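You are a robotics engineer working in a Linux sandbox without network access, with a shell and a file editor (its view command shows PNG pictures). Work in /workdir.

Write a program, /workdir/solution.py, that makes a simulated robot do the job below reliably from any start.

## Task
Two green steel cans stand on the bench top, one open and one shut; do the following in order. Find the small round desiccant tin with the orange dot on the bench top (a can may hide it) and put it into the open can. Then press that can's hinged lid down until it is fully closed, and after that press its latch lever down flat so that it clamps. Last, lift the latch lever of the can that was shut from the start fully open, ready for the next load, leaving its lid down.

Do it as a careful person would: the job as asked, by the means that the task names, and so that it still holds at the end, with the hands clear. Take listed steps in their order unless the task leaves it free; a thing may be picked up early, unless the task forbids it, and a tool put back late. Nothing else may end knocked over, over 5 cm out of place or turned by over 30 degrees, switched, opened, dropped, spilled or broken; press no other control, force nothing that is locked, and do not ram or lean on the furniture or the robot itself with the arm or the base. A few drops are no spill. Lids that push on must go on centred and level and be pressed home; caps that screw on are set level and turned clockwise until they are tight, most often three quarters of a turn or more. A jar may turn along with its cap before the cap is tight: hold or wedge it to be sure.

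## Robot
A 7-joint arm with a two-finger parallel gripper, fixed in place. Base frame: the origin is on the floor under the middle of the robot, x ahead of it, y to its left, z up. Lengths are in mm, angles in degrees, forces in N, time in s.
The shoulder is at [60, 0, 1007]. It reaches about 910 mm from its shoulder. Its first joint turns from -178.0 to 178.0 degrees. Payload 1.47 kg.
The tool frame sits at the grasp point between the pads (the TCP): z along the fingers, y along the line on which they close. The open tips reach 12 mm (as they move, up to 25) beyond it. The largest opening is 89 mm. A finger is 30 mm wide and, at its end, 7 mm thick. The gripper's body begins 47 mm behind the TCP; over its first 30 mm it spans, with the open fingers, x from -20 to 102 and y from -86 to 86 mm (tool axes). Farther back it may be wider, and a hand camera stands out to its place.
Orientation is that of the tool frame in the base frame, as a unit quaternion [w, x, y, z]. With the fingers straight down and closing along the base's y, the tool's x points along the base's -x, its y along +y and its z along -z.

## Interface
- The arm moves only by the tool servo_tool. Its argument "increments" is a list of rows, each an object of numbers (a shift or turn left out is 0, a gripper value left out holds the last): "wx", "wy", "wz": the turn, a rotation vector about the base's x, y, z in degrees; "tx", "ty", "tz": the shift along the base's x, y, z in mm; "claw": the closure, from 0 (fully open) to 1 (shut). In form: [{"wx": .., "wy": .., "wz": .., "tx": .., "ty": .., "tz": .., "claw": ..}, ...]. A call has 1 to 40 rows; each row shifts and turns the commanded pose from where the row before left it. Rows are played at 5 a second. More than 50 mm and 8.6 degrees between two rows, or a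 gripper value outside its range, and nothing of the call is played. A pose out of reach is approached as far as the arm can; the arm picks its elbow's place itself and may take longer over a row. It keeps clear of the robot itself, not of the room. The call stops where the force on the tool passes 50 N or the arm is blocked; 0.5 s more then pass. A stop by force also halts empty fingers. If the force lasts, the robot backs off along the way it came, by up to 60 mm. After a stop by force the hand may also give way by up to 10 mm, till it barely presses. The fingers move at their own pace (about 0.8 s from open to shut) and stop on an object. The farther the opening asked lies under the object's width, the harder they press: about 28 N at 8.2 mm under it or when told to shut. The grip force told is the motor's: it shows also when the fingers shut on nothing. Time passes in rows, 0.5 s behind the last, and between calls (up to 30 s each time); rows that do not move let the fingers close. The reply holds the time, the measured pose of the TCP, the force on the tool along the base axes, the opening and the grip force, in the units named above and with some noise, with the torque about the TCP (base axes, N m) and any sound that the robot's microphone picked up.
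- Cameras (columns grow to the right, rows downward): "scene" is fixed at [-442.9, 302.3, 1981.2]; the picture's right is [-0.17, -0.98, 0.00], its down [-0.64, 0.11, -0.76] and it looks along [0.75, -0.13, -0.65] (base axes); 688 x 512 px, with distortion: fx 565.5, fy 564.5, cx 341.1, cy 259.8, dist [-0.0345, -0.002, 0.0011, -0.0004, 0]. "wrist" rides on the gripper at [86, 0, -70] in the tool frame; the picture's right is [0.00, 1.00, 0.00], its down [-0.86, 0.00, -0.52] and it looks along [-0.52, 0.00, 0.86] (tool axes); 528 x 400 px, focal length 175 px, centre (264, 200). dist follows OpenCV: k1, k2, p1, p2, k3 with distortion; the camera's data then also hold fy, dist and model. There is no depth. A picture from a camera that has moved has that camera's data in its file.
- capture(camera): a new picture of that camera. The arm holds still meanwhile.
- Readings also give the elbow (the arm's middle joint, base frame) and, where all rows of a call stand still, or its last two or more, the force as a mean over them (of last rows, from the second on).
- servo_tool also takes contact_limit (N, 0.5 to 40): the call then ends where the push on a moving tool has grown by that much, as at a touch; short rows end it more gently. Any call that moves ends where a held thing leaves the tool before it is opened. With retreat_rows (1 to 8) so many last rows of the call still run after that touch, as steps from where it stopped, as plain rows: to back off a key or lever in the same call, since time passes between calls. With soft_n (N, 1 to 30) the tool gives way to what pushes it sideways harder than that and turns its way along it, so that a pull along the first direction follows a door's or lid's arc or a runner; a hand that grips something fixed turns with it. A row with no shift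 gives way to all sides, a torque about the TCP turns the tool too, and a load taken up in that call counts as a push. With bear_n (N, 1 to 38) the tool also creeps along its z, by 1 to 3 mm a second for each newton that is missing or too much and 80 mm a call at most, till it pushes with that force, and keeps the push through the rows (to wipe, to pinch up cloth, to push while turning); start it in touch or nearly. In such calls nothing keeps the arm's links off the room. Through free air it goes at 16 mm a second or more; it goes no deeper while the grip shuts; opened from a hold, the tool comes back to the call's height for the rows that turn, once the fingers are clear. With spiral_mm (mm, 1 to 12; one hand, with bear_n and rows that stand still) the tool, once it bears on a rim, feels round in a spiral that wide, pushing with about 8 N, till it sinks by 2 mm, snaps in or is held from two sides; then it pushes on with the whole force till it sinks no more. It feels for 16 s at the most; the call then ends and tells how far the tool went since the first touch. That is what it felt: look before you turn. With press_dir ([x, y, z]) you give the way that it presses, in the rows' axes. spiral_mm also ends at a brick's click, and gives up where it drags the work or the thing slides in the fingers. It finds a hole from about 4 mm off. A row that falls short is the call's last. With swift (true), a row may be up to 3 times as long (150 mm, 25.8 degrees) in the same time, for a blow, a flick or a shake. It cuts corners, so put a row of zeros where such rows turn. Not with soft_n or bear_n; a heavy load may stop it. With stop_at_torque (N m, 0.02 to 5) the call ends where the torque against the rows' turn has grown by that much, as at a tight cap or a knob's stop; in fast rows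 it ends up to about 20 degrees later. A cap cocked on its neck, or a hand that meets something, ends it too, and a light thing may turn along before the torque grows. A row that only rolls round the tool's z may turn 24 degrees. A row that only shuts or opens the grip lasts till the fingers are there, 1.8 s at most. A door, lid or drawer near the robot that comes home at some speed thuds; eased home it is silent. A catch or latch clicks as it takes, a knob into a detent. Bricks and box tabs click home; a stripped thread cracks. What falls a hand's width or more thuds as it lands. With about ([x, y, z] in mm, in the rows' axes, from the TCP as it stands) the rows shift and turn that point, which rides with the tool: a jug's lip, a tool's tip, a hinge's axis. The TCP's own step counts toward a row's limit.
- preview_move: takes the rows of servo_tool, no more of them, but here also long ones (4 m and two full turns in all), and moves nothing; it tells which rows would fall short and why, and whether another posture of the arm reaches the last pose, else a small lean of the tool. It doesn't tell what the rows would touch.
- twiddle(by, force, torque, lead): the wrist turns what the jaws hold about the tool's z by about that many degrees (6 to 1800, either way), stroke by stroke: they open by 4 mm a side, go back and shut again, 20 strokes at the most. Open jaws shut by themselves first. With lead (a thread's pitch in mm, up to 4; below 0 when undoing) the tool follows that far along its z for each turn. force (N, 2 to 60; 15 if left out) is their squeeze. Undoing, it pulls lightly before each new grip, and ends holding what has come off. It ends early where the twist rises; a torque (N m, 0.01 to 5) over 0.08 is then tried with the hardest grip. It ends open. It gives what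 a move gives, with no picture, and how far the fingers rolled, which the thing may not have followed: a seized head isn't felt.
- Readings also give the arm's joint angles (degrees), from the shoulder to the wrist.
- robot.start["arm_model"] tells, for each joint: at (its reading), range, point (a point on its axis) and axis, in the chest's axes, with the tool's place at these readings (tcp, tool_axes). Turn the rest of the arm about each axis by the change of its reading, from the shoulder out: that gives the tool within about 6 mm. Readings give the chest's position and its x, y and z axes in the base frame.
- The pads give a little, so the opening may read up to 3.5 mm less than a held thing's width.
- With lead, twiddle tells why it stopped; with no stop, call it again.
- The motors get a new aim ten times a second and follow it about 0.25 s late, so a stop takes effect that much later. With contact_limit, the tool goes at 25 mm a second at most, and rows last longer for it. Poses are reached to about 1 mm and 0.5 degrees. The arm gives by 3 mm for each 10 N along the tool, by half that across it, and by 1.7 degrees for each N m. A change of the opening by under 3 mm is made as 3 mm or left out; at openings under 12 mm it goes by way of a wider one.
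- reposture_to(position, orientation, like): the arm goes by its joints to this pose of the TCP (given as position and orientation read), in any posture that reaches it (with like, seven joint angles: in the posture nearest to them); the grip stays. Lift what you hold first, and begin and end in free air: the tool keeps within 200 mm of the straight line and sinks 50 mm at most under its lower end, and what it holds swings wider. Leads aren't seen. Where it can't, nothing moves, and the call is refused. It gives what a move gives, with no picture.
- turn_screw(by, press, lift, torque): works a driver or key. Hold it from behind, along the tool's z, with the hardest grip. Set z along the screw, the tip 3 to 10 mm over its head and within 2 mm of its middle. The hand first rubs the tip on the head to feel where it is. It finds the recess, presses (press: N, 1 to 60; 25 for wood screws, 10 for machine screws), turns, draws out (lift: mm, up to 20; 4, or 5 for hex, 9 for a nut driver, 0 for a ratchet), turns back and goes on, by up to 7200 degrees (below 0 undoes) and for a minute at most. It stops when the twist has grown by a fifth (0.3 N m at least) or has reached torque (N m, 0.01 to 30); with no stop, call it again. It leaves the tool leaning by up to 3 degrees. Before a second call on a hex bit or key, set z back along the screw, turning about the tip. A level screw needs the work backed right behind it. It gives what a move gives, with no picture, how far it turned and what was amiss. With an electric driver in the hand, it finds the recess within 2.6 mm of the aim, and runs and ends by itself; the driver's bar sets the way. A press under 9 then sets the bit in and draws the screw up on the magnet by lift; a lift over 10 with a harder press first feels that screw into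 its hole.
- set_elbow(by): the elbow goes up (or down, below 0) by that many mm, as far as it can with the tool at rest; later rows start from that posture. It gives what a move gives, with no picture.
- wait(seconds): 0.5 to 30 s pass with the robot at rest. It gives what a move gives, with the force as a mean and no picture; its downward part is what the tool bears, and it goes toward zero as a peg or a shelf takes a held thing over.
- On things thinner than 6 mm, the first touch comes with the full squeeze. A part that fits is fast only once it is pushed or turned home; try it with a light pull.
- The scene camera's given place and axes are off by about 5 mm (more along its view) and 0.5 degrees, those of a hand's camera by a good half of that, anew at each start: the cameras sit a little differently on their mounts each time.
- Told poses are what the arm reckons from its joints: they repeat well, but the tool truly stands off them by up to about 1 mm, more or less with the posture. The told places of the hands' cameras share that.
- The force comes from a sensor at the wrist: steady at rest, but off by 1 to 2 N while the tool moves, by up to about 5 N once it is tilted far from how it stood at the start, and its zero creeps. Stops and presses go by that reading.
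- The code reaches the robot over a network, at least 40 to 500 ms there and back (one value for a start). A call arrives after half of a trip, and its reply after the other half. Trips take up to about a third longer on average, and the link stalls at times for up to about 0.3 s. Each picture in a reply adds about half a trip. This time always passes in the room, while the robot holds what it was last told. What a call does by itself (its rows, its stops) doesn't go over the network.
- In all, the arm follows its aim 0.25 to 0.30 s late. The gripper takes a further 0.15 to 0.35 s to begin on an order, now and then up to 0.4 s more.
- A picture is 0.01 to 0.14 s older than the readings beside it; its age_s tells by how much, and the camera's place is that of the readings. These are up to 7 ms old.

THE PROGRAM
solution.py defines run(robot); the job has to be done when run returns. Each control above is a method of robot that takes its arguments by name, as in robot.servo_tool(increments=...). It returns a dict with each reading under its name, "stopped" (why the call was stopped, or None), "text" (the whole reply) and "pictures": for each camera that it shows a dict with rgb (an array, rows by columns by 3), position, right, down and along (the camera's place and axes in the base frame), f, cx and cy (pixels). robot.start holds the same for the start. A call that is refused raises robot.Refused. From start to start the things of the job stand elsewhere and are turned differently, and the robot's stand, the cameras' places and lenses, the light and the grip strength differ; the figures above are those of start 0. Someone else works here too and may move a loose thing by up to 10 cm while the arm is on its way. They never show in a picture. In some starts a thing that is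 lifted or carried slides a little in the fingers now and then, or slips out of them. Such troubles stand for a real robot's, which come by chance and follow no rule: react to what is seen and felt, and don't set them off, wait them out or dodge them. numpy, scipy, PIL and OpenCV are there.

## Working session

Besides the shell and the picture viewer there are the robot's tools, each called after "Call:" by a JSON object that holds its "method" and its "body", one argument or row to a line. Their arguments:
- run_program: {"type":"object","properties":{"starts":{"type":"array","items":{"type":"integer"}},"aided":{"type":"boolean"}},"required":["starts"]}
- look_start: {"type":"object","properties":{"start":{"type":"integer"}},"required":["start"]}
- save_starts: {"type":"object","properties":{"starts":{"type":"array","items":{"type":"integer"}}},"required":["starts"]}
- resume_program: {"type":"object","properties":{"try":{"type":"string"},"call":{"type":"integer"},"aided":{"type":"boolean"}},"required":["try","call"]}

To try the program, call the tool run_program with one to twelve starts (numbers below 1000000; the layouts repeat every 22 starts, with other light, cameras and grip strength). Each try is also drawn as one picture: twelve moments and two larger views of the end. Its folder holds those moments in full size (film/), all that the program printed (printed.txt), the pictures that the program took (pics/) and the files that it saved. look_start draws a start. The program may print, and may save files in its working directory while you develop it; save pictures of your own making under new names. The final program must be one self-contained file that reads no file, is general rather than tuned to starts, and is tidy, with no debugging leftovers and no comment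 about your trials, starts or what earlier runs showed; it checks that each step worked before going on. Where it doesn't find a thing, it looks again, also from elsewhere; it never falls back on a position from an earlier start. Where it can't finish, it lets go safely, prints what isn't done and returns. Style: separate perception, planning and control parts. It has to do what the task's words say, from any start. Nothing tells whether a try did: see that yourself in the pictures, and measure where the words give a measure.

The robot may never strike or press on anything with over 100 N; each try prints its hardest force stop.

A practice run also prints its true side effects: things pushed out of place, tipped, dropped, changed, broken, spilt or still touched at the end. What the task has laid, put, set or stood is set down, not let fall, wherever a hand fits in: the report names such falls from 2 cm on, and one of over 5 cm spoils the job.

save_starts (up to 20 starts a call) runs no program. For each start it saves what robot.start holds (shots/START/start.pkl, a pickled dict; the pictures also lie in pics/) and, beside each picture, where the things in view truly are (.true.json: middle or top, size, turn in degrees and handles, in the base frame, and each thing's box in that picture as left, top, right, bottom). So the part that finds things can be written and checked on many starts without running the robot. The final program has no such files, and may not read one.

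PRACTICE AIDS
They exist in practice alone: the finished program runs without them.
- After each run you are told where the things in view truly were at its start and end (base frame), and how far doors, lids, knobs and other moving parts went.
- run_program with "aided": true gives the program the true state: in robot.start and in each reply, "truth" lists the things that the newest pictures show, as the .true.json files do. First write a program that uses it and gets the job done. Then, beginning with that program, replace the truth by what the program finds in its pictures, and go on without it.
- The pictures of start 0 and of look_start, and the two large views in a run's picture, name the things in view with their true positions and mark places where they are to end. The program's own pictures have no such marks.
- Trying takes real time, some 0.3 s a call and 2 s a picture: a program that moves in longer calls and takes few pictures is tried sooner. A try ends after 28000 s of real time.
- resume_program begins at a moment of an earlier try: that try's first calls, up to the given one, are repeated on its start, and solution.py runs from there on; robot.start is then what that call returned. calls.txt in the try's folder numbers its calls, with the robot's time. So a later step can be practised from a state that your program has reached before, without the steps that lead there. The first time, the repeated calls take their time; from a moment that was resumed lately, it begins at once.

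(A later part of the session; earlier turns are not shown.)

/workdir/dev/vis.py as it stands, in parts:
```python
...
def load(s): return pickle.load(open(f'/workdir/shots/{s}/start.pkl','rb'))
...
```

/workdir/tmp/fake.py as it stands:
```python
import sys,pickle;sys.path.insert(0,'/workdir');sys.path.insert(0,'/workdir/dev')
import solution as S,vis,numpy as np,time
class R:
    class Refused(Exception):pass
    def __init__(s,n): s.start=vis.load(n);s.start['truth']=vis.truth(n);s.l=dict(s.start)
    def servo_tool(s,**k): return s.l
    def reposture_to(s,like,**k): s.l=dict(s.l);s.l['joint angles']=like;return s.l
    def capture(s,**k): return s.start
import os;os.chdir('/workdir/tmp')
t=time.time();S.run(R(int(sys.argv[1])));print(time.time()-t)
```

```bash
cd /workdir && cat src/00_head.py src/10_models.py
```

```text
"""Put the desiccant tin into the open can, shut and latch that can, then unlatch the other can.

Parts: geometry and models, perception, planning, control, and the job itself.
Lengths are in mm, angles in degrees, forces in N; positions are in the robot's base frame.
"""
from dataclasses import dataclass, replace

import cv2
import numpy as np
from scipy import ndimage
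from scipy.optimize import least_squares
from scipy.spatial.transform import Rotation

UP = np.array([0.0, 0.0, 1.0])


class Failure(Exception):
    """A step could not be carried out."""


# ======================================================================================
# Geometry
# ======================================================================================

def unit(vector):
    vector = np.asarray(vector, float)
    return vector / np.linalg.norm(vector, axis=-1, keepdims=True)


def turn(axis, angle):
    """Rotation matrix for a turn about a unit axis."""
    return Rotation.from_rotvec(np.radians(angle) * np.asarray(axis, float)).as_matrix()


def turn_between(start, end):
    """Rotation vector, in degrees, that takes one orientation to another."""
    return np.degrees(Rotation.from_matrix(end @ np.swapaxes(start, -1, -2)).as_rotvec())


def tool_axes(fingers, camera_side):
    """Tool orientation whose z runs along `fingers` and whose x leans to `camera_side`."""
    z = unit(fingers)
    x = unit(camera_side - z * np.dot(camera_side, z))
    return np.column_stack([x, np.cross(z, x), z])


def wrap(angle):
    return (angle + 180.0) % 360.0 - 180.0


@dataclass(frozen=True)
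class Frame:
    """A rigid pose: an origin and three axes (the columns of `axes`)."""
    origin: np.ndarray
    axes: np.ndarray

    def point(self, local):
        return np.asarray(local, float) @ self.axes.T + self.origin

    def local(self, point):
        return (np.asarray(point, float) - self.origin) @ self.axes

    def child(self, origin, axes):
        return Frame(self.point(origin), self.axes @ axes)

    def shifted(self, shift):
        return Frame(self.origin + shift, self.axes)

    def box(self, low, high):
        low, high = np.asarray(low, float), np.asarray(high, float)
        return Box(self.point((low + high) / 2), self.axes, (high - low) / 2)


@dataclass(frozen=True)
class Box:
    centre: np.ndarray
    axes: np.ndarray
    half: np.ndarray


BASE = Frame(np.zeros(3), np.eye(3))


# ======================================================================================
# Models of the things, the workplace and the robot
# ======================================================================================

BENCH_TOP = 880.0
TIN_RADIUS, TIN_HEIGHT = 26.0, 14.0


@dataclass(frozen=True)
class Can:
    """A steel can. Its own x runs from the hinge to the latch, its z up from the bench top."""
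    x: float
    y: float
    yaw: float
    lid: float = 0.0
    lever: float = 0.0

    HALF_LENGTH, HALF_WIDTH, HEIGHT, WALL = 148.0, 78.0, 183.0, 3.0
    LID_OPEN, LEVER_OPEN = 103.0, 70.0
    LID_LENGTH, LID_HALF_WIDTH, LID_TOP, LID_SKIRT = 299.5, 81.5, 6.0, -10.0
    LEVER_HALF_WIDTH, LEVER_FACE, LEVER_BEND, LIP_LENGTH = 28.5, 6.5, -65.5, 20.0

    @property
    def frame(self):
        return Frame(np.array([self.x, self.y, BENCH_TOP]), turn(UP, self.yaw))

    @property
    def lid_frame(self):
        """At the hinge; x runs along the lid, z out of its top."""
        return self.frame.child([-150.5, 0, 181], turn([0, -1, 0], self.lid))

    @property
    def lever_frame(self):
        """At the lever's pivot; the lever hangs along -z, and x points out of its face."""
        return self.lid_frame.child([305.5, 0, 3], turn([0, -1, 0], self.lever))

    @property
    def lip_frame(self):
        """Like the lever's frame, for the lip that flares out from the lever's end."""
        return self.lever_frame.child([5.2, 0, self.LEVER_BEND], turn([0, -1, 0], 43))

    def body_boxes(self):
        a, b, h, w = self.HALF_LENGTH, self.HALF_WIDTH, self.HEIGHT, self.WALL
        spans = [((-a, -b, 0), (a, w - b, h)), ((-a, b - w, 0), (a, b, h)),
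                 ((-a, -b, 0), (w - a, b, h)), ((a - w, -b, 0), (a, b, h))]
        return [self.frame.box(low, high) for low, high in spans]

    def lid_boxes(self):
        b = self.LID_HALF_WIDTH
        return [self.lid_frame.box((0, -b, self.LID_SKIRT), (self.LID_LENGTH, b, self.LID_TOP)),
                self.lid_frame.box((80, -5, 0), (221, 5, 29))]

    def lever_boxes(self):
        b = self.LEVER_HALF_WIDTH
        return [self.lever_frame.box((-4, -b, self.LEVER_BEND), (self.LEVER_FACE, b, 4)),
                self.lip_frame.box((-1.3, -b, -self.LIP_LENGTH), (1.3, b, 0))]

    def boxes(self):
        return self.body_boxes() + self.lid_boxes() + self.lever_boxes()


class Bench:
    """The bench and its equipment. Its x runs from the front edge to the wall, its y to the left."""
    TOP = ((0, -900, -40), (800, 800, 0))
    FIXTURES = [
        ((-45, -900, -260), (800, 800, -40)),      # drawers and their handles
        ((365, -436, 0), (535, -264, 335)),        # metal frame
        ((320, -430, 0), (590, -270, 28)),         # three trays
        ((320, -685, 0), (590, -520, 28)),
        ((320, -890, 0), (590, -730, 28)),
        ((620, -900, 0), (800, -440, 420)),        # control panel
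        ((260, 190, 0), (700, 500, 125)),          # scale
        ((620, -80, 0), (800, 800, 420)),          # things along the wall
        ((800, -1500, -880), (1000, 1500, 1500)),  # wall
        ((380, -1500, -880), (800, -920, 420)),    # conveyor
    ]

    def __init__(self, frame):
        self.frame = frame

    def boxes(self):
        return [self.frame.box(low, high) for low, high in [self.TOP] + self.FIXTURES]

    def holds(self, points, inset=0.0):
        """Whether points lie over the bench top, at least `inset` from its edges."""
        local = self.frame.local(points)[..., :2]
        return ((local > np.add(self.TOP[0][:2], inset)) & (local < np.subtract(self.TOP[1][:2], inset))).all(-1)


class ArmModel:
    """Kinematics of the arm and a cover of spheres for it, for whole batches of postures."""
    # (link, end, end, radius), with all joints at zero and measured from the shoulder
    CAPSULES = [
        (0, (0, 0, -130), (0, 0, 0), 52), (0, (0, 0, 0), (0, 40, 0), 52),
        (1, (0, 70, 0), (0, 70, 115), 52), (1, (0, 35, 120), (0, 0, 125), 52),
        (2, (0, 0, 185), (0, 0, 240), 50), (2, (40, 25, 285), (52, -15, 293), 52),
        (3, (52, -65, 293), (-20, -65, 378), 50), (3, (-25, -25, 380), (-25, 8, 380), 50),
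        (3, (-25, 0, 425), (-25, 0, 463), 46),
        (4, (-25, -5, 500), (-25, -60, 573), 42), (4, (-25, -60, 605), (-25, -55, 635), 42),
        (5, (-25, -15, 635), (-25, 22, 635), 46), (5, (-62, 5, 640), (-101, 0, 632), 47),
        (5, (-70, 0, 675), (-101, 0, 675), 44)]
    # (centre, radius) in the tool frame: flange, gripper body, side box, camera stalk and camera
    HAND = ([((0, 0, -168), 42), ((0, -44, -160), 13), ((0, 14, -135), 39), ((0, -14, -135), 39),
             ((2, 20, -103), 35), ((2, -20, -103), 35), ((5, 28, -72), 28), ((5, -28, -72), 28),
             ((5, 0, -72), 28), ((-45, 0, -84), 21), ((-45, 0, -106), 21),
             ((50, 0, -108), 11), ((68, 0, -96), 11), ((92, 0, -80), 21)])
    STAND = [((-140, -140, 0), (175, 215, 742)), ((-132, 138, 742), (-68, 202, 1500)),
             ((-165, 50, 1470), (-30, 285, 1610))]
    OPEN = 89.0

    def __init__(self, start):
        model = start["arm_model"]
        chest = Frame(np.array(start["chest position"]), np.array(start["chest axes"]).T)
        points, axes = np.array(model["point"], float), unit(model["axis"])
        tcp, tool = np.array(model["tcp"], float), np.array(model["tool_axes"], float)
        for i, angle in enumerate(model["at"]):
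            back, pivot = turn(axes[i], -angle), points[i].copy()
            points[i:], axes[i:] = (points[i:] - pivot) @ back.T + pivot, axes[i:] @ back.T
            tcp, tool = (tcp - pivot) @ back.T + pivot, tool @ back.T
        self.points, self.axes = chest.point(points), axes @ chest.axes.T
        self.tool = chest.child(tcp, Rotation.from_matrix(tool.T).as_matrix())
        self.low, self.high = np.array(model["range"], float).T
        self.cross = np.cross(np.eye(3), self.axes[:, None])
        self.shoulder = self.points[1]
        cover = []
        for link, a, b, radius in self.CAPSULES:
            count = int(np.linalg.norm(np.subtract(b, a)) // 45) + 2
            cover += [(link, centre, radius) for centre in np.linspace(a, b, count) + self.shoulder]
        self.arm_spheres = len(cover)
        cover += [(6, self.tool.point(centre), radius) for centre, radius in self.HAND]
        self.link = np.array([c[0] for c in cover] + [6] * len(self.finger_spheres(0)))
        self.centres = np.array([c[1] for c in cover])
        self.radii = np.array([c[2] for c in cover] + [r for _, r in self.finger_spheres(0)], float)
        self.is_pad = np.arange(len(self.link)) >= len(self.link) - 12

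    @staticmethod
    def tip_reach(opening):
        """How far the finger tips stand beyond the TCP."""
        return np.sqrt(55.0 ** 2 - (opening / 2 - 9) ** 2) - 30.0

    @classmethod
    def finger_spheres(cls, opening):
        """Spheres on the finger linkage; the last twelve cover the pads."""
        y, tip = opening / 2, cls.tip_reach(opening)
        swing = np.arcsin((y - 9) / 55) + np.radians(20)
        linkage = [((0, 35 + 46 * np.sin(swing), 46 * np.cos(swing) - 91), 9), ((0, y + 24, tip - 60), 14),
                   ((0, y + 12, tip - 42), 15), ((0, y + 7, tip - 24), 8)]
        pads = [((x, y + 3.5, tip - back), 5) for back in (5, 26) for x in (-11, 0, 11)]
        return [((x, side * y, z), r) for part in (linkage, pads) for side in (1, -1) for (x, y, z), r in part]

    def links(self, postures):
        """Rotation and shift of each link from its zero place: (n, 7, 3, 3) and (n, 7, 3)."""
        angles = np.radians(np.atleast_2d(postures))[..., None, None]
        own = np.eye(3) + np.sin(angles) * self.cross + (1 - np.cos(angles)) * (self.cross @ self.cross)
        shifts = self.points - np.einsum("nkij,kj->nki", own, self.points)
        for k in range(1, 7):
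            shifts[:, k] = shifts[:, k - 1] + np.einsum("nij,nj->ni", own[:, k - 1], shifts[:, k])
            own[:, k] = own[:, k - 1] @ own[:, k]
        return own, shifts

    def tool_poses(self, postures):
        turns, shifts = self.links(postures)
        return turns[:, 6] @ self.tool.origin + shifts[:, 6], turns[:, 6] @ self.tool.axes

    def tool_frame(self, posture):
        positions, axes = self.tool_poses(posture)
        return Frame(positions[0], axes[0])

    def spheres(self, postures, opening):
        turns, shifts = self.links(postures)
        fingers = self.tool.point([centre for centre, _ in self.finger_spheres(opening)])
        centres = np.vstack([self.centres, fingers])
        return np.einsum("nsij,sj->nsi", turns[:, self.link], centres) + shifts[:, self.link]

    def solve(self, postures, positions, axes, steps):
        """Least-motion steps towards tool poses. Returns the postures and which of them got there."""
        postures = np.array(postures, float)
        for step in range(steps + 1):
            turns, shifts = self.links(postures)
            tcp = turns[:, 6] @ self.tool.origin + shifts[:, 6]
            error = np.hstack([(positions - tcp) / 200,
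                               np.radians(turn_between(turns[:, 6] @ self.tool.axes, axes))])
            if step == steps:
                return postures, np.linalg.norm(error, axis=1) < 0.004
            spin = np.einsum("nkij,kj->nki", turns, self.axes)
            lever = tcp[:, None] - np.einsum("nkij,kj->nki", turns, self.points) - shifts
            jacobian = np.concatenate([np.cross(spin, lever) / 200, spin], axis=2)
            normal = np.swapaxes(jacobian, 1, 2) @ jacobian + 1e-3 * np.eye(6)
            change = np.degrees(jacobian @ np.linalg.solve(normal, error[..., None]))[..., 0]
            change /= np.maximum(1, np.abs(change).max(axis=1, keepdims=True) / 25)
            postures = np.clip(postures + change, self.low, self.high)
```

```bash
cd /workdir && cat src/30_plan.py src/40_ctrl.py
```

```text
# ======================================================================================
# Planning
# ======================================================================================

class Obstacles:
    """Boxes to keep clear of. The finger pads may touch those given as `touched`."""

    def __init__(self, boxes, touched=()):
        every = list(boxes) + list(touched)
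        self.axes = np.hstack([box.axes for box in every]).astype(np.float32)
        self.offsets = np.concatenate([box.centre @ box.axes for box in every]).astype(np.float32)
        self.halves = np.concatenate([box.half for box in every]).astype(np.float32)
        self.solid = len(boxes)

    def distances(self, points):
        """Signed distance of each point to each box."""
        beyond = np.abs(points.astype(np.float32) @ self.axes - self.offsets) - self.halves
        x, y, z = beyond[..., 0::3], beyond[..., 1::3], beyond[..., 2::3]
        outside = np.sqrt(np.maximum(x, 0) ** 2 + np.maximum(y, 0) ** 2 + np.maximum(z, 0) ** 2)
        return outside + np.minimum(np.maximum(np.maximum(x, y), z), 0)


@dataclass(frozen=True)
class Waypoint:
    pose: Frame
    obstacles: Obstacles
    opening: float


@dataclass(frozen=True)
class Plan:
    """A way to do a stroke: which variant, the posture to begin in and the room it leaves."""
    variant: object
    posture: np.ndarray
    room: float
    score: float


class Planner:
    """Finds postures for strokes of the tool, and joint-space routes between postures."""
    ARM_PADDING = 12.0
    ROUTE_ROOM = 30.0
    JOINT_RESERVE = 6.0
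    JOINT_WEIGHTS = np.array([1.0, 1.0, 0.8, 0.8, 0.5, 0.5, 0.25])

    def __init__(self, model):
        self.model = model
        self.random = np.random.default_rng(0)
        self.stand = Obstacles([BASE.box(low, high) for low, high in model.STAND])
        index = np.arange(len(model.link))
        self.padded = model.radii + self.ARM_PADDING * (index < model.arm_spheres)
        gap = model.link[None] - model.link[:, None]
        outreach = np.linalg.norm(model.tool.local(model.spheres(np.zeros(7), model.OPEN)[0])[:, :2], axis=1)
        apart = (gap >= 3) | ((gap == 2) & (model.link[None] == 6) & (outreach[None] > 50))
        self.pairs = np.nonzero(apart & ~model.is_pad[None])

    def room(self, postures, obstacles, opening):
        """Least clearance, for each posture, from the obstacles and from the robot itself."""
        model = self.model
        centres = model.spheres(postures, opening).astype(np.float32)
        gaps = obstacles.distances(centres) - self.padded[:, None]
        gaps[:, model.is_pad, obstacles.solid:] = np.inf
        stand = (self.stand.distances(centres).min(2) - model.radii)[:, model.link > 1].min(1)
        a, b = self.pairs
        own = (np.linalg.norm(centres[:, a] - centres[:, b], axis=2) - model.radii[a] - model.radii[b]).min(1)
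        return np.minimum(gaps.min((1, 2)), np.minimum(2 * (stand - 30), 3 * (own - 15)))

    def slack(self, postures):
        """Least distance of any joint from its limit; the elbow also keeps off full stretch."""
        postures = np.atleast_2d(postures)
        limits = np.minimum(postures - self.model.low, self.model.high - postures).min(1)
        return np.minimum(limits, postures[:, 3] - 28)

    def distance(self, a, b):
        return np.linalg.norm((a - b) * self.JOINT_WEIGHTS, axis=-1)

    def follow(self, postures, strokes, floor=-np.inf):
        """Predict the arm along one stroke per posture.

        Returns the least room and joint slack on the way, and the last postures. A stroke is
        given up, with no room at all, where the arm cannot follow or its room is under `floor`.
        """
        postures = np.array(postures, float)
        room, slack = np.full(len(postures), np.inf), np.full(len(postures), np.inf)
        for k, waypoint in enumerate(strokes[0]):
            live = np.flatnonzero(room > floor)
            if not len(live):
                break
            positions = np.array([strokes[i][k].pose.origin for i in live])
            axes = np.array([strokes[i][k].pose.axes for i in live])
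            moved, reached = self.model.solve(postures[live], positions, axes, 4)
            reached &= np.abs(moved - postures[live]).max(1) < 35
            here = self.room(moved, waypoint.obstacles, waypoint.opening)
            room[live] = np.where(reached, np.minimum(room[live], here), -np.inf)
            slack[live] = np.minimum(slack[live], self.slack(moved))
            postures[live] = moved
        return room, slack, postures

    def plans(self, current, variants, least_room, ample_room, seeds=12):
        """Rank ways to do a stroke. `variants` holds (variant, waypoints, penalty), all of one length."""
        model = self.model
        which = np.repeat(np.arange(len(variants)), seeds)
        first = [variants[i][1][0].pose for i in which]
        positions, axes = np.array([f.origin for f in first]), np.array([f.axes for f in first])
        guesses = self.random.normal([0, 0, 0, 80, 0, 80, 0], [50, 30, 60, 20, 70, 35, 90], (len(which), 7))
        guesses[:, 0] += np.degrees(np.arctan2(positions[:, 1], positions[:, 0])) - guesses[:, 2]
        guesses[::seeds] = current
        postures, reached = model.solve(np.clip(guesses, model.low, model.high), positions, axes, 30)
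        keep = np.flatnonzero(reached & (self.slack(postures) > self.JOINT_RESERVE))
        if not len(keep):
            return []
        room, slack, _ = self.follow(postures[keep], [variants[i][1] for i in which[keep]], least_room)
        found = []
        for i, free, spare in zip(keep, room, slack):
            if free > least_room and spare > self.JOINT_RESERVE:
                variant, _, penalty = variants[which[i]]
                score = (60 * min(free / ample_room, 1) + min(spare, 20) - penalty
                         - 0.08 * self.distance(postures[i], current))
                found.append(Plan(variant, postures[i], float(free), float(score)))
        return sorted(found, key=lambda plan: -plan.score)

    def route(self, start, goal, obstacles, opening, allowed=None):
        """Postures that lead from start to goal on straight joint moves, or None.

        The route keeps ROUTE_ROOM, less near an end that has less. `allowed` may rule out postures.
        """
        ends = np.array([start, goal])
        end_room = self.room(ends, obstacles, opening) - 2

        def free(postures):
            away = self.distance(postures[:, None], ends)
            needed = np.minimum((end_room + 0.5 * away).min(1), self.ROUTE_ROOM)
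            fine = self.room(postures, obstacles, opening) >= needed
            return fine if allowed is None else fine & (allowed(postures) | (away.min(1) < 1))

        def reach(a, b):
            """How far one can go from a towards b, as a fraction."""
            shares = np.linspace(0, 1, int(self.distance(a, b) / 2) + 2)
            blocked = np.flatnonzero(~free(a + shares[1:, None] * (b - a)))
            return shares[blocked[0]] if len(blocked) else 1.0

        if reach(start, goal) == 1:
            return [goal]
        routes = []
        for _ in range(3):
            nodes = self._connect(start, goal, reach)
            if nodes is None:
                break
            routes.append(self._shorten(nodes, reach))
        if not routes:
            return None
        return min(routes, key=lambda r: self.distance(np.array(r[1:]), np.array(r[:-1])).sum() + 10 * len(r))[1:]

    def _connect(self, start, goal, reach):
        """Grow a tree from each end until the two meet."""
        trees = [([start], [-1]), ([goal], [-1])]

        def grow(tree, target, limit):
            nodes, parents = tree
            near = int(np.argmin(self.distance(np.array(nodes), target)))
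            span = self.distance(nodes[near], target)
            aim = nodes[near] + (target - nodes[near]) * min(1, limit / max(span, 1e-6))
            share = reach(nodes[near], aim)
            if share == 1 or share * min(span, limit) > 4:
                nodes.append(nodes[near] + (aim - nodes[near]) * (1 if share == 1 else 0.8 * share))
                parents.append(near)
                return share
            return 0

        def branch(tree):
            nodes, parents = tree
            chain, i = [], len(nodes) - 1
            while i >= 0:
                chain.append(nodes[i])
                i = parents[i]
            return chain

        low, high = self.model.low + self.JOINT_RESERVE, self.model.high - self.JOINT_RESERVE
        for i in range(900):
            middle = start + self.random.random() * (goal - start)
            spread = self.random.uniform(5, 20 + i / 12) / np.sqrt(self.JOINT_WEIGHTS)
            mine, other = trees[i % 2], trees[1 - i % 2]
            if grow(mine, np.clip(self.random.normal(middle, spread), low, high), 35):
                if grow(other, mine[0][-1], np.inf) == 1:
                    return branch(trees[0])[::-1] + branch(trees[1])[1:]
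        return None

    def _shorten(self, nodes, reach):
        """Drop needless corners and draw the others in."""
        nodes = list(nodes)
        for _ in range(4):
            i = 1
            while i < len(nodes) - 1:
                if reach(nodes[i - 1], nodes[i + 1]) == 1:
                    del nodes[i]
                    continue
                drawn = 0.7 * nodes[i] + 0.15 * (nodes[i - 1] + nodes[i + 1])
                if reach(nodes[i - 1], drawn) == 1 and reach(drawn, nodes[i + 1]) == 1:
                    nodes[i] = drawn
                i += 1
        return nodes

    def legs(self, start, goal):
        """Split a joint move into legs on which the tool stays near a straight line."""
        track, _ = self.model.tool_poses(np.linspace(start, goal, 9))
        bulge = np.linalg.norm(track - np.linspace(track[0], track[-1], 9), axis=1).max()
        sag = min(track[0, 2], track[-1, 2]) - track[:, 2].min()
        if bulge < 90 and sag < 25 and np.abs(goal - start)[:6].max() < 100:
            return [goal]
        middle = (start + goal) / 2
        return self.legs(start, middle) + self.legs(middle, goal)


# ======================================================================================
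# Control
# ======================================================================================

class Arm:
    """Drives the robot and keeps its latest readings and the pose it was told to take."""

    def __init__(self, robot, planner):
        self.robot, self.planner, self.model = robot, planner, planner.model
        self.reading = robot.start
        self.aim = self.pose

    @property
    def pose(self):
        w, x, y, z = self.reading["orientation"]
        return Frame(np.array(self.reading["position"], float), Rotation.from_quat([x, y, z, w]).as_matrix())

    @property
    def posture(self):
        return np.array(self.reading["joint angles"], float)

    @property
    def force(self):
        return np.array(self.reading["ft_force"], float)

    @property
    def opening(self):
        return float(self.reading["opening"])

    def _take(self, reply, aim):
        self.reading = reply
        self.aim = self.pose if reply["stopped"] else aim
        return not reply["stopped"]

    def move(self, poses, speed=150.0, **options):
        """Go through tool poses on straight lines, at `speed` mm/s. False if the move was stopped."""
        rows, aims, at = [], [], self.aim
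        for pose in poses:
            shift, spin = pose.origin - at.origin, turn_between(at.axes, pose.axes)
            count = int(max(np.linalg.norm(shift) / (speed / 5), np.linalg.norm(spin) / 7)) + 1
            row = dict(zip(("tx", "ty", "tz", "wx", "wy", "wz"), (np.r_[shift, spin] / count).tolist()))
            for k in range(1, count + 1):
                rows.append(row)
                aims.append(Frame(at.origin + shift * k / count, turn(spin, k / count) @ at.axes))
            at = pose
        for i in range(0, len(rows), 40):
            if not self._take(self.robot.servo_tool(increments=rows[i:i + 40], **options), aims[i:i + 40][-1]):
                return False
        return True

    def grip(self, opening):
        claw = float(np.clip(1 - opening / self.model.OPEN, 0, 1))
        self._take(self.robot.servo_tool(increments=[{"claw": claw}]), self.aim)

    def rest(self, seconds=0.5):
        self._take(self.robot.wait(seconds=seconds), self.aim)

    def go_by_joints(self, posture):
        """One straight joint move. False if it was refused, stopped or ended in another posture."""
        pose = self.model.tool_frame(posture)
        x, y, z, w = Rotation.from_matrix(pose.axes).as_quat().tolist()
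        try:
            reply = self.robot.reposture_to(position=pose.origin.tolist(), orientation=[w, x, y, z],
                                            like=posture.tolist())
        except self.robot.Refused:
            return False
        return self._take(reply, pose) and np.abs(self.posture - posture).max() < 15

    def travel(self, goal, obstacles, allowed=None):
        """Bring the arm to a posture through free air. False if there is no way."""
        for _ in range(4):
            route = self.planner.route(self.posture, goal, obstacles, self.opening, allowed)
            if route is None:
                return False
            corners = [self.posture] + route
            legs = [leg for a, b in zip(corners, route) for leg in self.planner.legs(a, b)]
            if all(self.go_by_joints(leg) for leg in legs):
                return True
        return False

    def picture(self, camera):
        return self.robot.capture(camera=camera)["pictures"][camera]
```

```bash
cd /workdir && cat dev/dbg.py dev/fake.py dev/vis.py dev/e5.py dev/e6.py tmp/mont.py; ls runs shots
```

```text
# ---- development helpers
import time as _time
np.set_printoptions(precision=1,suppress=True,linewidth=170)
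class Spy:
    def __init__(s,robot,verbose=True): s.r=robot;s.start=robot.start;s.Refused=robot.Refused;s.truth=robot.start.get('truth');s.v=verbose;s.n=0;s.known={};s.keep(s.truth)
    def keep(s,T):
        if not T: return
        s.truth=T
    def __getattr__(s,name):
        f=getattr(s.r,name)
        def call(**k):
            try: r=f(**k)
            except s.r.Refused as e:
                print('REFUSED',name,e);raise
            s.n+=1;s.keep(r.get('truth'))
            if 'position' in r and s.v:
                extra=''
                if name=='reposture_to': extra=' dq %.0f'%np.abs(np.array(r['joint angles'])-k['like']).max()
                snd=[l for l in r['text'].split('\n') if l.split(':')[0] not in ('time','position','orientation','ft_force','torque','opening','grasp_force','joint angles','elbow','chest position','chest axes',"joints allow a turn about the tool's z of")]
                print(f"#{s.n} {name[:5]} t{r['time']:.0f}",np.array(r['position']),'F',np.array(r['ft_force']),'op',r['opening'],r['grasp_force'],'q',np.array(r['joint angles']).round().astype(int).tolist(),extra,snd or '',
                      [t['now'] for t in (s.truth or []) if t['name'].startswith('can l')])
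            return r
        return call
def true_things(T):
    out={}
    for t in T:
        if 'desiccant' in t['name']: out['tin']=np.array(t['centre'])
    lids=[t for t in T if t['name']=='can lid'];levers=[t for t in T if t['name']=='can latch']
    for t in T:
        if t['name'].startswith('waiting') and 'centre' in t:
            yaw=t['yaw']+90;u=turn(UP,yaw)[:,0];c=np.array(t['centre'])-4.5*u
            lid=[l for l in lids if np.linalg.norm(np.array(l['pivot'][:2])-(c-150.5*u)[:2])<20]
            can=Can(c[0],c[1],yaw,lid[0]['now'] if lid else 103.)
            lev=[l for l in levers if np.linalg.norm(np.array(l['pivot'])-can.lever_frame.origin)<20]
            out['open']=replace(can,lever=lev[0]['now'] if lev else 70.)
    for l in levers:
        if 'open' in out and np.linalg.norm(np.array(l['pivot'])-out['open'].lever_frame.origin)<20: continue
        if l['pivot'][2]>1100: continue
        u=np.cross(UP,unit(l['axis']));c=np.array(l['pivot'])-155*u
        out['shut']=Can(c[0],c[1],np.degrees(np.arctan2(u[1],u[0])),0,l['now'])
    return out
def true_bench(shut): return Bench(shut.frame.child([320,0,0],turn(UP,180)))
import sys,pickle,os,time;sys.path.insert(0,'/workdir');sys.path.insert(0,'/workdir/dev')
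import vis,numpy as np
import solution as S
from scipy.spatial.transform import Rotation as Ro
class R:
    class Refused(Exception):pass
    def __init__(s,n):
        s.start=vis.load(n);s.start['truth']=vis.truth(n);s.m=S.ArmModel(s.start);s.q=np.array(s.start['joint angles']);s.op=88.9
    def rep(s):
        f=s.m.tool_frame(s.q);x,y,z,w=Ro.from_matrix(f.axes).as_quat();r=dict(s.start)
        r.update({'position':f.origin.tolist(),'orientation':[w,x,y,z],'joint angles':s.q.tolist(),'opening':s.op});return r
    def servo_tool(s,increments,**k):
        for r in increments:
            f=s.m.tool_frame(s.q);g=lambda *a:np.array([r.get(x,0) for x in a])
            s.q=s.m.solve(s.q[None],(f.origin+g('tx','ty','tz'))[None],(S.turn(g('wx','wy','wz'),1)@f.axes)[None],5)[0][0]
            if 'claw' in r: s.op=89*(1-r['claw'])
        return s.rep()
    def reposture_to(s,like,**k): s.q=np.array(like);return s.rep()
    def wait(s,**k): return s.rep()
    def capture(s,**k): return {'pictures':s.start['pictures']}
if __name__=='__main__':
    os.chdir('/workdir/tmp');t=time.time();S.run(R(int(sys.argv[1])));print(time.time()-t)
import pickle,json,numpy as np,cv2
def load(s): return pickle.load(open(f'/workdir/shots/{s}/start.pkl','rb'))
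def truth(s):
    T={}
    for c in('scene','wrist'):
        for t in json.load(open(f'/workdir/shots/{s}/pics/000_{c}.true.json'))['things']:
            T[(t['name'],tuple(t.get('centre',t.get('top'))))]=t
    return list(T.values())
def loadpic(path):
    c=json.load(open(path+'.json'))
    c={k:(np.array(v) if isinstance(v,list) else v) for k,v in c.items()}
    c['rgb']=cv2.imread(path+'.png')[:,:,::-1].copy()
    return c
def proj(c,P):
    d=np.asarray(P,float)-c['position']
    z=d@c['along'];x=d@c['right']/z;y=d@c['down']/z
    if 'dist' in c:
        k1,k2,p1,p2,k3=c['dist'];r2=x*x+y*y;k=1+k1*r2+k2*r2**2+k3*r2**3
        x,y=x*k+2*p1*x*y+p2*(r2+2*x*x),y*k+p1*(r2+2*y*y)+2*p2*x*y
    return np.stack([x*c['f']+c['cx'],y*c.get('fy',c['f'])+c['cy']],-1),z
def ray(c,uv):
    K=np.array([[c['f'],0,c['cx']],[0,c.get('fy',c['f']),c['cy']],[0,0,1.]])
    x,y=cv2.undistortPoints(np.array(uv,float).reshape(1,1,2),K,np.array(c.get('dist',np.zeros(5)),float)).ravel()
    d=c['right']*x+c['down']*y+c['along'];return d/np.linalg.norm(d)
def tri(obs):
    A=np.zeros((3,3));b=np.zeros(3)
    for o,d in obs:
        M=np.eye(3)-np.outer(d,d);A+=M;b+=M@o
    p=np.linalg.solve(A,b)
    return p,[round(float(np.linalg.norm(np.cross(p-o,d))),1) for o,d in obs]
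def benchframe(s):
    L=[t for t in truth(s) if t['name']=='can latch' and t['now']<5 and (abs(t['axis'][0]+.71)<.02 or t['axis'][1]==1)][0]
    o=np.array(L['pivot']);o[2]=0
    a=np.array([1,1,0])/2**.5 if L['axis'][0]<-.5 else np.array([1.,0,0])
    return o,np.column_stack([a,[-a[1],a[0],0],[0,0,1]])
def run(robot):
    robot=Spy(robot);model=ArmModel(robot.start);pl=Planner(model);arm=Arm(robot,pl)
    T=true_things(robot.truth);can,shut=T['open'],T['shut'];bench=true_bench(shut);print(T)
    rest=bench.boxes()+shut.boxes()
    print('room',pl.room(arm.posture,Obstacles(rest+can.boxes()),89))
    arm.grip(0)
    def pose(v,ang,off):
        side,r,lean,yaw,roll=v
        c=replace(can,lid=ang);k=min(1,max(0,ang)/100)
        z=can.frame.axes@turn(UP,yaw)@np.array([np.sin(np.radians(lean*k)),0,-np.cos(np.radians(lean*k))])
        R=can.frame.axes@turn(UP,yaw)@turn([0,-1,0],lean*k)@np.diag([-1,1,-1])@turn(UP,roll)
        n=c.lid_frame.axes[:,2];tip=c.lid_frame.point([r,side,Can.LID_TOP+off])
        ext=np.abs(n@R[:,0])*16+np.abs(n@R[:,1])*6
        return Frame(tip+n*ext-R[:,2]*24.4,R)
    def stroke(v):
        W=[]
        for ang,off in [(103,50),(103,25),(103,0)]+[(a,0) for a in range(95,-1,-10)]+[(0,0),(0,40)]:
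            c=replace(can,lid=ang)
            W.append(Waypoint(pose(v,ang,off),obs[ang],0))
        return W
    obs={a:Obstacles(rest+can.body_boxes(),replace(can,lid=a).lid_boxes()+replace(can,lid=a).lever_boxes()) for a in [103,0]+list(range(95,-1,-10))}
    t=_time.time()
    V=[(s,r,l,y,ro) for s in(-50,0,50) for r in (265,) for l in (60,80) for y in (-50,-25,0,25,50) for ro in (0,90,180,270)]
    P=pl.plans(arm.posture,[(v,stroke(v),0) for v in V],5,20,8);print(len(P),P[:3],_time.time()-t)
    p=P[0];v=p.variant
    print(arm.travel(p.posture,Obstacles(rest+can.boxes())),_time.time()-t)
    arm.picture('scene')
    for ang,off in [(103,20),(103,5),(103,0)]+[(a,0) for a in list(range(100,70,-3))+list(range(70,5,-8))+[4,2,1]]+[(0,-d) for d in (0,2,4,6,8,10,12)]:
        print(ang,off,end=' ');arm.move([pose(v,ang,off)],60)
        if np.linalg.norm(arm.force)>25: break
    arm.picture('scene');arm.picture('wrist')
    arm.move([arm.aim.shifted(UP*40)]);arm.picture('scene');arm.picture('wrist')
    can=replace(can,lid=0)
    def lpose(v,ang,off):
        lean,roll=v;c=replace(can,lever=ang)
        R=can.frame.axes@turn([0,1,0],lean)@np.diag([-1,1,-1])@turn(UP,roll)
        n=c.lever_frame.axes[:,0];tip=c.lever_frame.point([6.5+off,0,-52])
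        ext=np.abs(n@R[:,0])*16+np.abs(n@R[:,1])*6
        return Frame(tip+n*ext-R[:,2]*24.4,R)
    seq=[(70,45),(70,20)]+[(a,0) for a in range(70,-1,-10)]
    obs={a:Obstacles(rest+can.body_boxes(),can.lid_boxes()+replace(can,lever=a).lever_boxes()) for a in range(70,-1,-10)}
    V=[(l,ro) for l in (5,12,20,30) for ro in (0,90,180,270)]
    P=pl.plans(arm.posture,[(v,[Waypoint(lpose(v,a,o),obs[a],0) for a,o in seq],0) for v in V],2,20,20);print(len(P),P[:3])
    p=P[0];v=p.variant
    print(arm.travel(p.posture,Obstacles(rest+can.boxes())));arm.picture('wrist')
    for ang,off in [(70,10),(70,4)]+[(a,0) for a in range(70,-1,-5)]+[(0,-d) for d in (2,4,6,8,10,12)]:
        print(ang,off,end=' ');arm.move([lpose(v,ang,off)],40)
        if np.linalg.norm(arm.force)>30: break
    arm.picture('wrist');arm.move([lpose(v,0,40)]);arm.picture('scene');arm.picture('wrist')
def look(can,cam,target,up):
    # tool pose that puts the wrist camera at cam looking at target (can frame); up = picture's up
    a=unit(np.subtract(target,cam));r=unit(np.cross(a,up));d=np.cross(a,r)
    C=can.frame.axes@np.column_stack([r,d,a]);Ct=np.column_stack([[0,1,0],unit([-.855,0,-.5186]),unit([-.5186,0,.855])])
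    R=C@Ct.T
    return Frame(can.frame.point(cam)-R@[86,0,-70],R)
def run(robot):
    robot=Spy(robot);model=ArmModel(robot.start);pl=Planner(model);arm=Arm(robot,pl)
    T=true_things(robot.truth);can,shut=T['open'],T['shut'];bench=true_bench(shut);print(T)
    ob=Obstacles(bench.boxes()+shut.boxes()+can.boxes())
    views=[(shut,(175,-110,150),(165,0,140)),(shut,(172,110,150),(165,0,140)),(shut,(260,0,150),(150,0,150)),(shut,(230,-80,120),(150,0,140)),(shut,(60,-190,215),(60,0,192)),(shut,(60,190,215),(60,0,192)),(shut,(120,0,400),(60,0,180)),
      (can,(170,-120,170),(150,0,150)),(can,(170,120,170),(150,0,150)),(can,(260,0,150),(150,0,150)),(can,(-225,170,490),(-220,0,490)),(can,(-225,-170,490),(-220,0,490)),(can,(-50,0,470),(-220,0,470)),(can,(0,0,330),(0,0,0)),(can,(-150,200,250),(-160,0,250)),(can,(-150,-200,250),(-160,0,250))]
    for c,cam,tg in views:
        a=unit(np.subtract(tg,cam));V=[]
        for k in range(0,360,30):
            up=turn(a,k)@unit(np.cross(a,[.3,.5,.8]))
            for pitch in (0,20,35):
                a2=turn(unit(np.cross(a,up)),-pitch)@a
                V.append((k,[Waypoint(look(c,np.array(cam,float),np.array(cam)+a2,up),ob,89)],pitch/3))
        P=pl.plans(arm.posture,V,6,20,10);print(cam,len(P))
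        if P and arm.travel(P[0].posture,ob): arm.picture('wrist')
import sys,cv2,numpy as np
# mont.py out cols scale gamma files...
out,cols,k,g=sys.argv[1],int(sys.argv[2]),float(sys.argv[3]),float(sys.argv[4])
ims=[]
for f in sys.argv[5:]:
    box=None
    if ':' in f: f,b=f.split(':');box=list(map(int,b.split(',')))
    im=cv2.imread(f)
    if box: im=im[box[1]:box[1]+box[3],box[0]:box[0]+box[2]]
    im=(255*(im/255.)**g).astype(np.uint8)
    im=cv2.resize(im,None,fx=k,fy=k,interpolation=cv2.INTER_CUBIC if k>1 else cv2.INTER_AREA)
    cv2.putText(im,f.split('/')[-1][:-4],(5,15),0,0.5,(0,255,255),1)
    ims.append(im)
h=max(i.shape[0] for i in ims);w=max(i.shape[1] for i in ims)
ims=[np.pad(i,((0,h-i.shape[0]),(0,w-i.shape[1]),(0,0))) for i in ims]
while len(ims)%cols: ims.append(np.zeros_like(ims[0]))
cv2.imwrite(out,np.vstack([np.hstack(ims[i:i+cols]) for i in range(0,len(ims),cols)]))
runs:
002_start1
004_start3
006_start2
007_start13
008_start7
009_start12
009_start7
010_start6
011_start13

shots:
0
1
10
11
12
13
14
15
16
17
18
19
2
20
21
22
23
24
25
26
3
30
32
4
47
5
6
69
7
8
9
91
```

```bash
cd /workdir && ls runs/011_start13 runs/011_start13/* | head -60; cat shots/0/pics/000_scene.true.json | python3 -c "
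import json,sys
for t in json.load(sys.stdin)['things']: print(t)"; python3 tmp/mont.py tmp/a.png 3 0.9 0.7 runs/010_start6/pics/*wrist.png
```

```text
runs/011_start13/calls.txt
runs/011_start13/film.png
runs/011_start13/printed.txt
runs/011_start13/solution.py

runs/011_start13:
calls.txt
film
film.png
pics
printed.txt
solution.py

runs/011_start13/film:
00_0s.png
01_9s.png
02_14s.png
03_26s.png
04_32s.png
05_43s.png
06_46s.png
07_53s.png
08_58s.png
09_70s.png
10_75s.png
11_75s.png

runs/011_start13/pics:
000_scene.json
000_scene.png
000_wrist.json
000_wrist.png
006_scene.json
006_scene.png
045_scene.json
045_scene.png
046_wrist.json
046_wrist.png
048_scene.json
048_scene.png
049_wrist.json
049_wrist.png
052_wrist.json
052_wrist.png
080_wrist.json
080_wrist.png
083_scene.json
083_scene.png
084_wrist.json
084_wrist.png
{'name': 'orange-dot desiccant tin', 'centre': [778.0, 181.0, 887.0], 'size': [52.0, 52.0, 14.0], 'yaw': -72.0, 'tilt': 0, 'foot_top_z': [880.0, 894.0], 'box': [299, 267, 318, 282]}
{'name': 'can lid', 'centre': [323.0, 163.0, 1209.0], 'handles': [[312.0, 148.0, 1208.0]], 'moves': 'turns', 'axis': [0.8, -0.6, 0.0], 'pivot': [347.0, 194.0, 1061.0], 'now': 103.0, 'shut_open': [0.0, 103.0], 'box': [305, 222, 380, 370]}
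{'name': 'can latch', 'centre': [304.0, 138.0, 1401.0], 'handles': [[301.0, 133.0, 1435.0]], 'moves': 'turns', 'axis': [0.8, -0.6, 0.0], 'pivot': [304.0, 137.0, 1358.0], 'now': 70.0, 'shut_open': [0.0, 70.0], 'box': [349, 202, 374, 259]}
{'name': 'can latch', 'centre': [255.0, 538.0, 1022.0], 'handles': [[248.0, 531.0, 989.0]], 'moves': 'turns', 'axis': [-0.71, 0.71, 0.0], 'pivot': [258.0, 541.0, 1064.0], 'now': -0.0, 'shut_open': [0.0, 70.0], 'box': [144, 394, 182, 444]}
{'name': 'waiting unmarked steel can', 'centre': [440.0, 319.0, 971.0], 'size': [156.0, 305.0, 183.0], 'yaw': -37.0, 'tilt': 0, 'foot_top_z': [880.0, 1063.0], 'box': [191, 283, 330, 423]}
```

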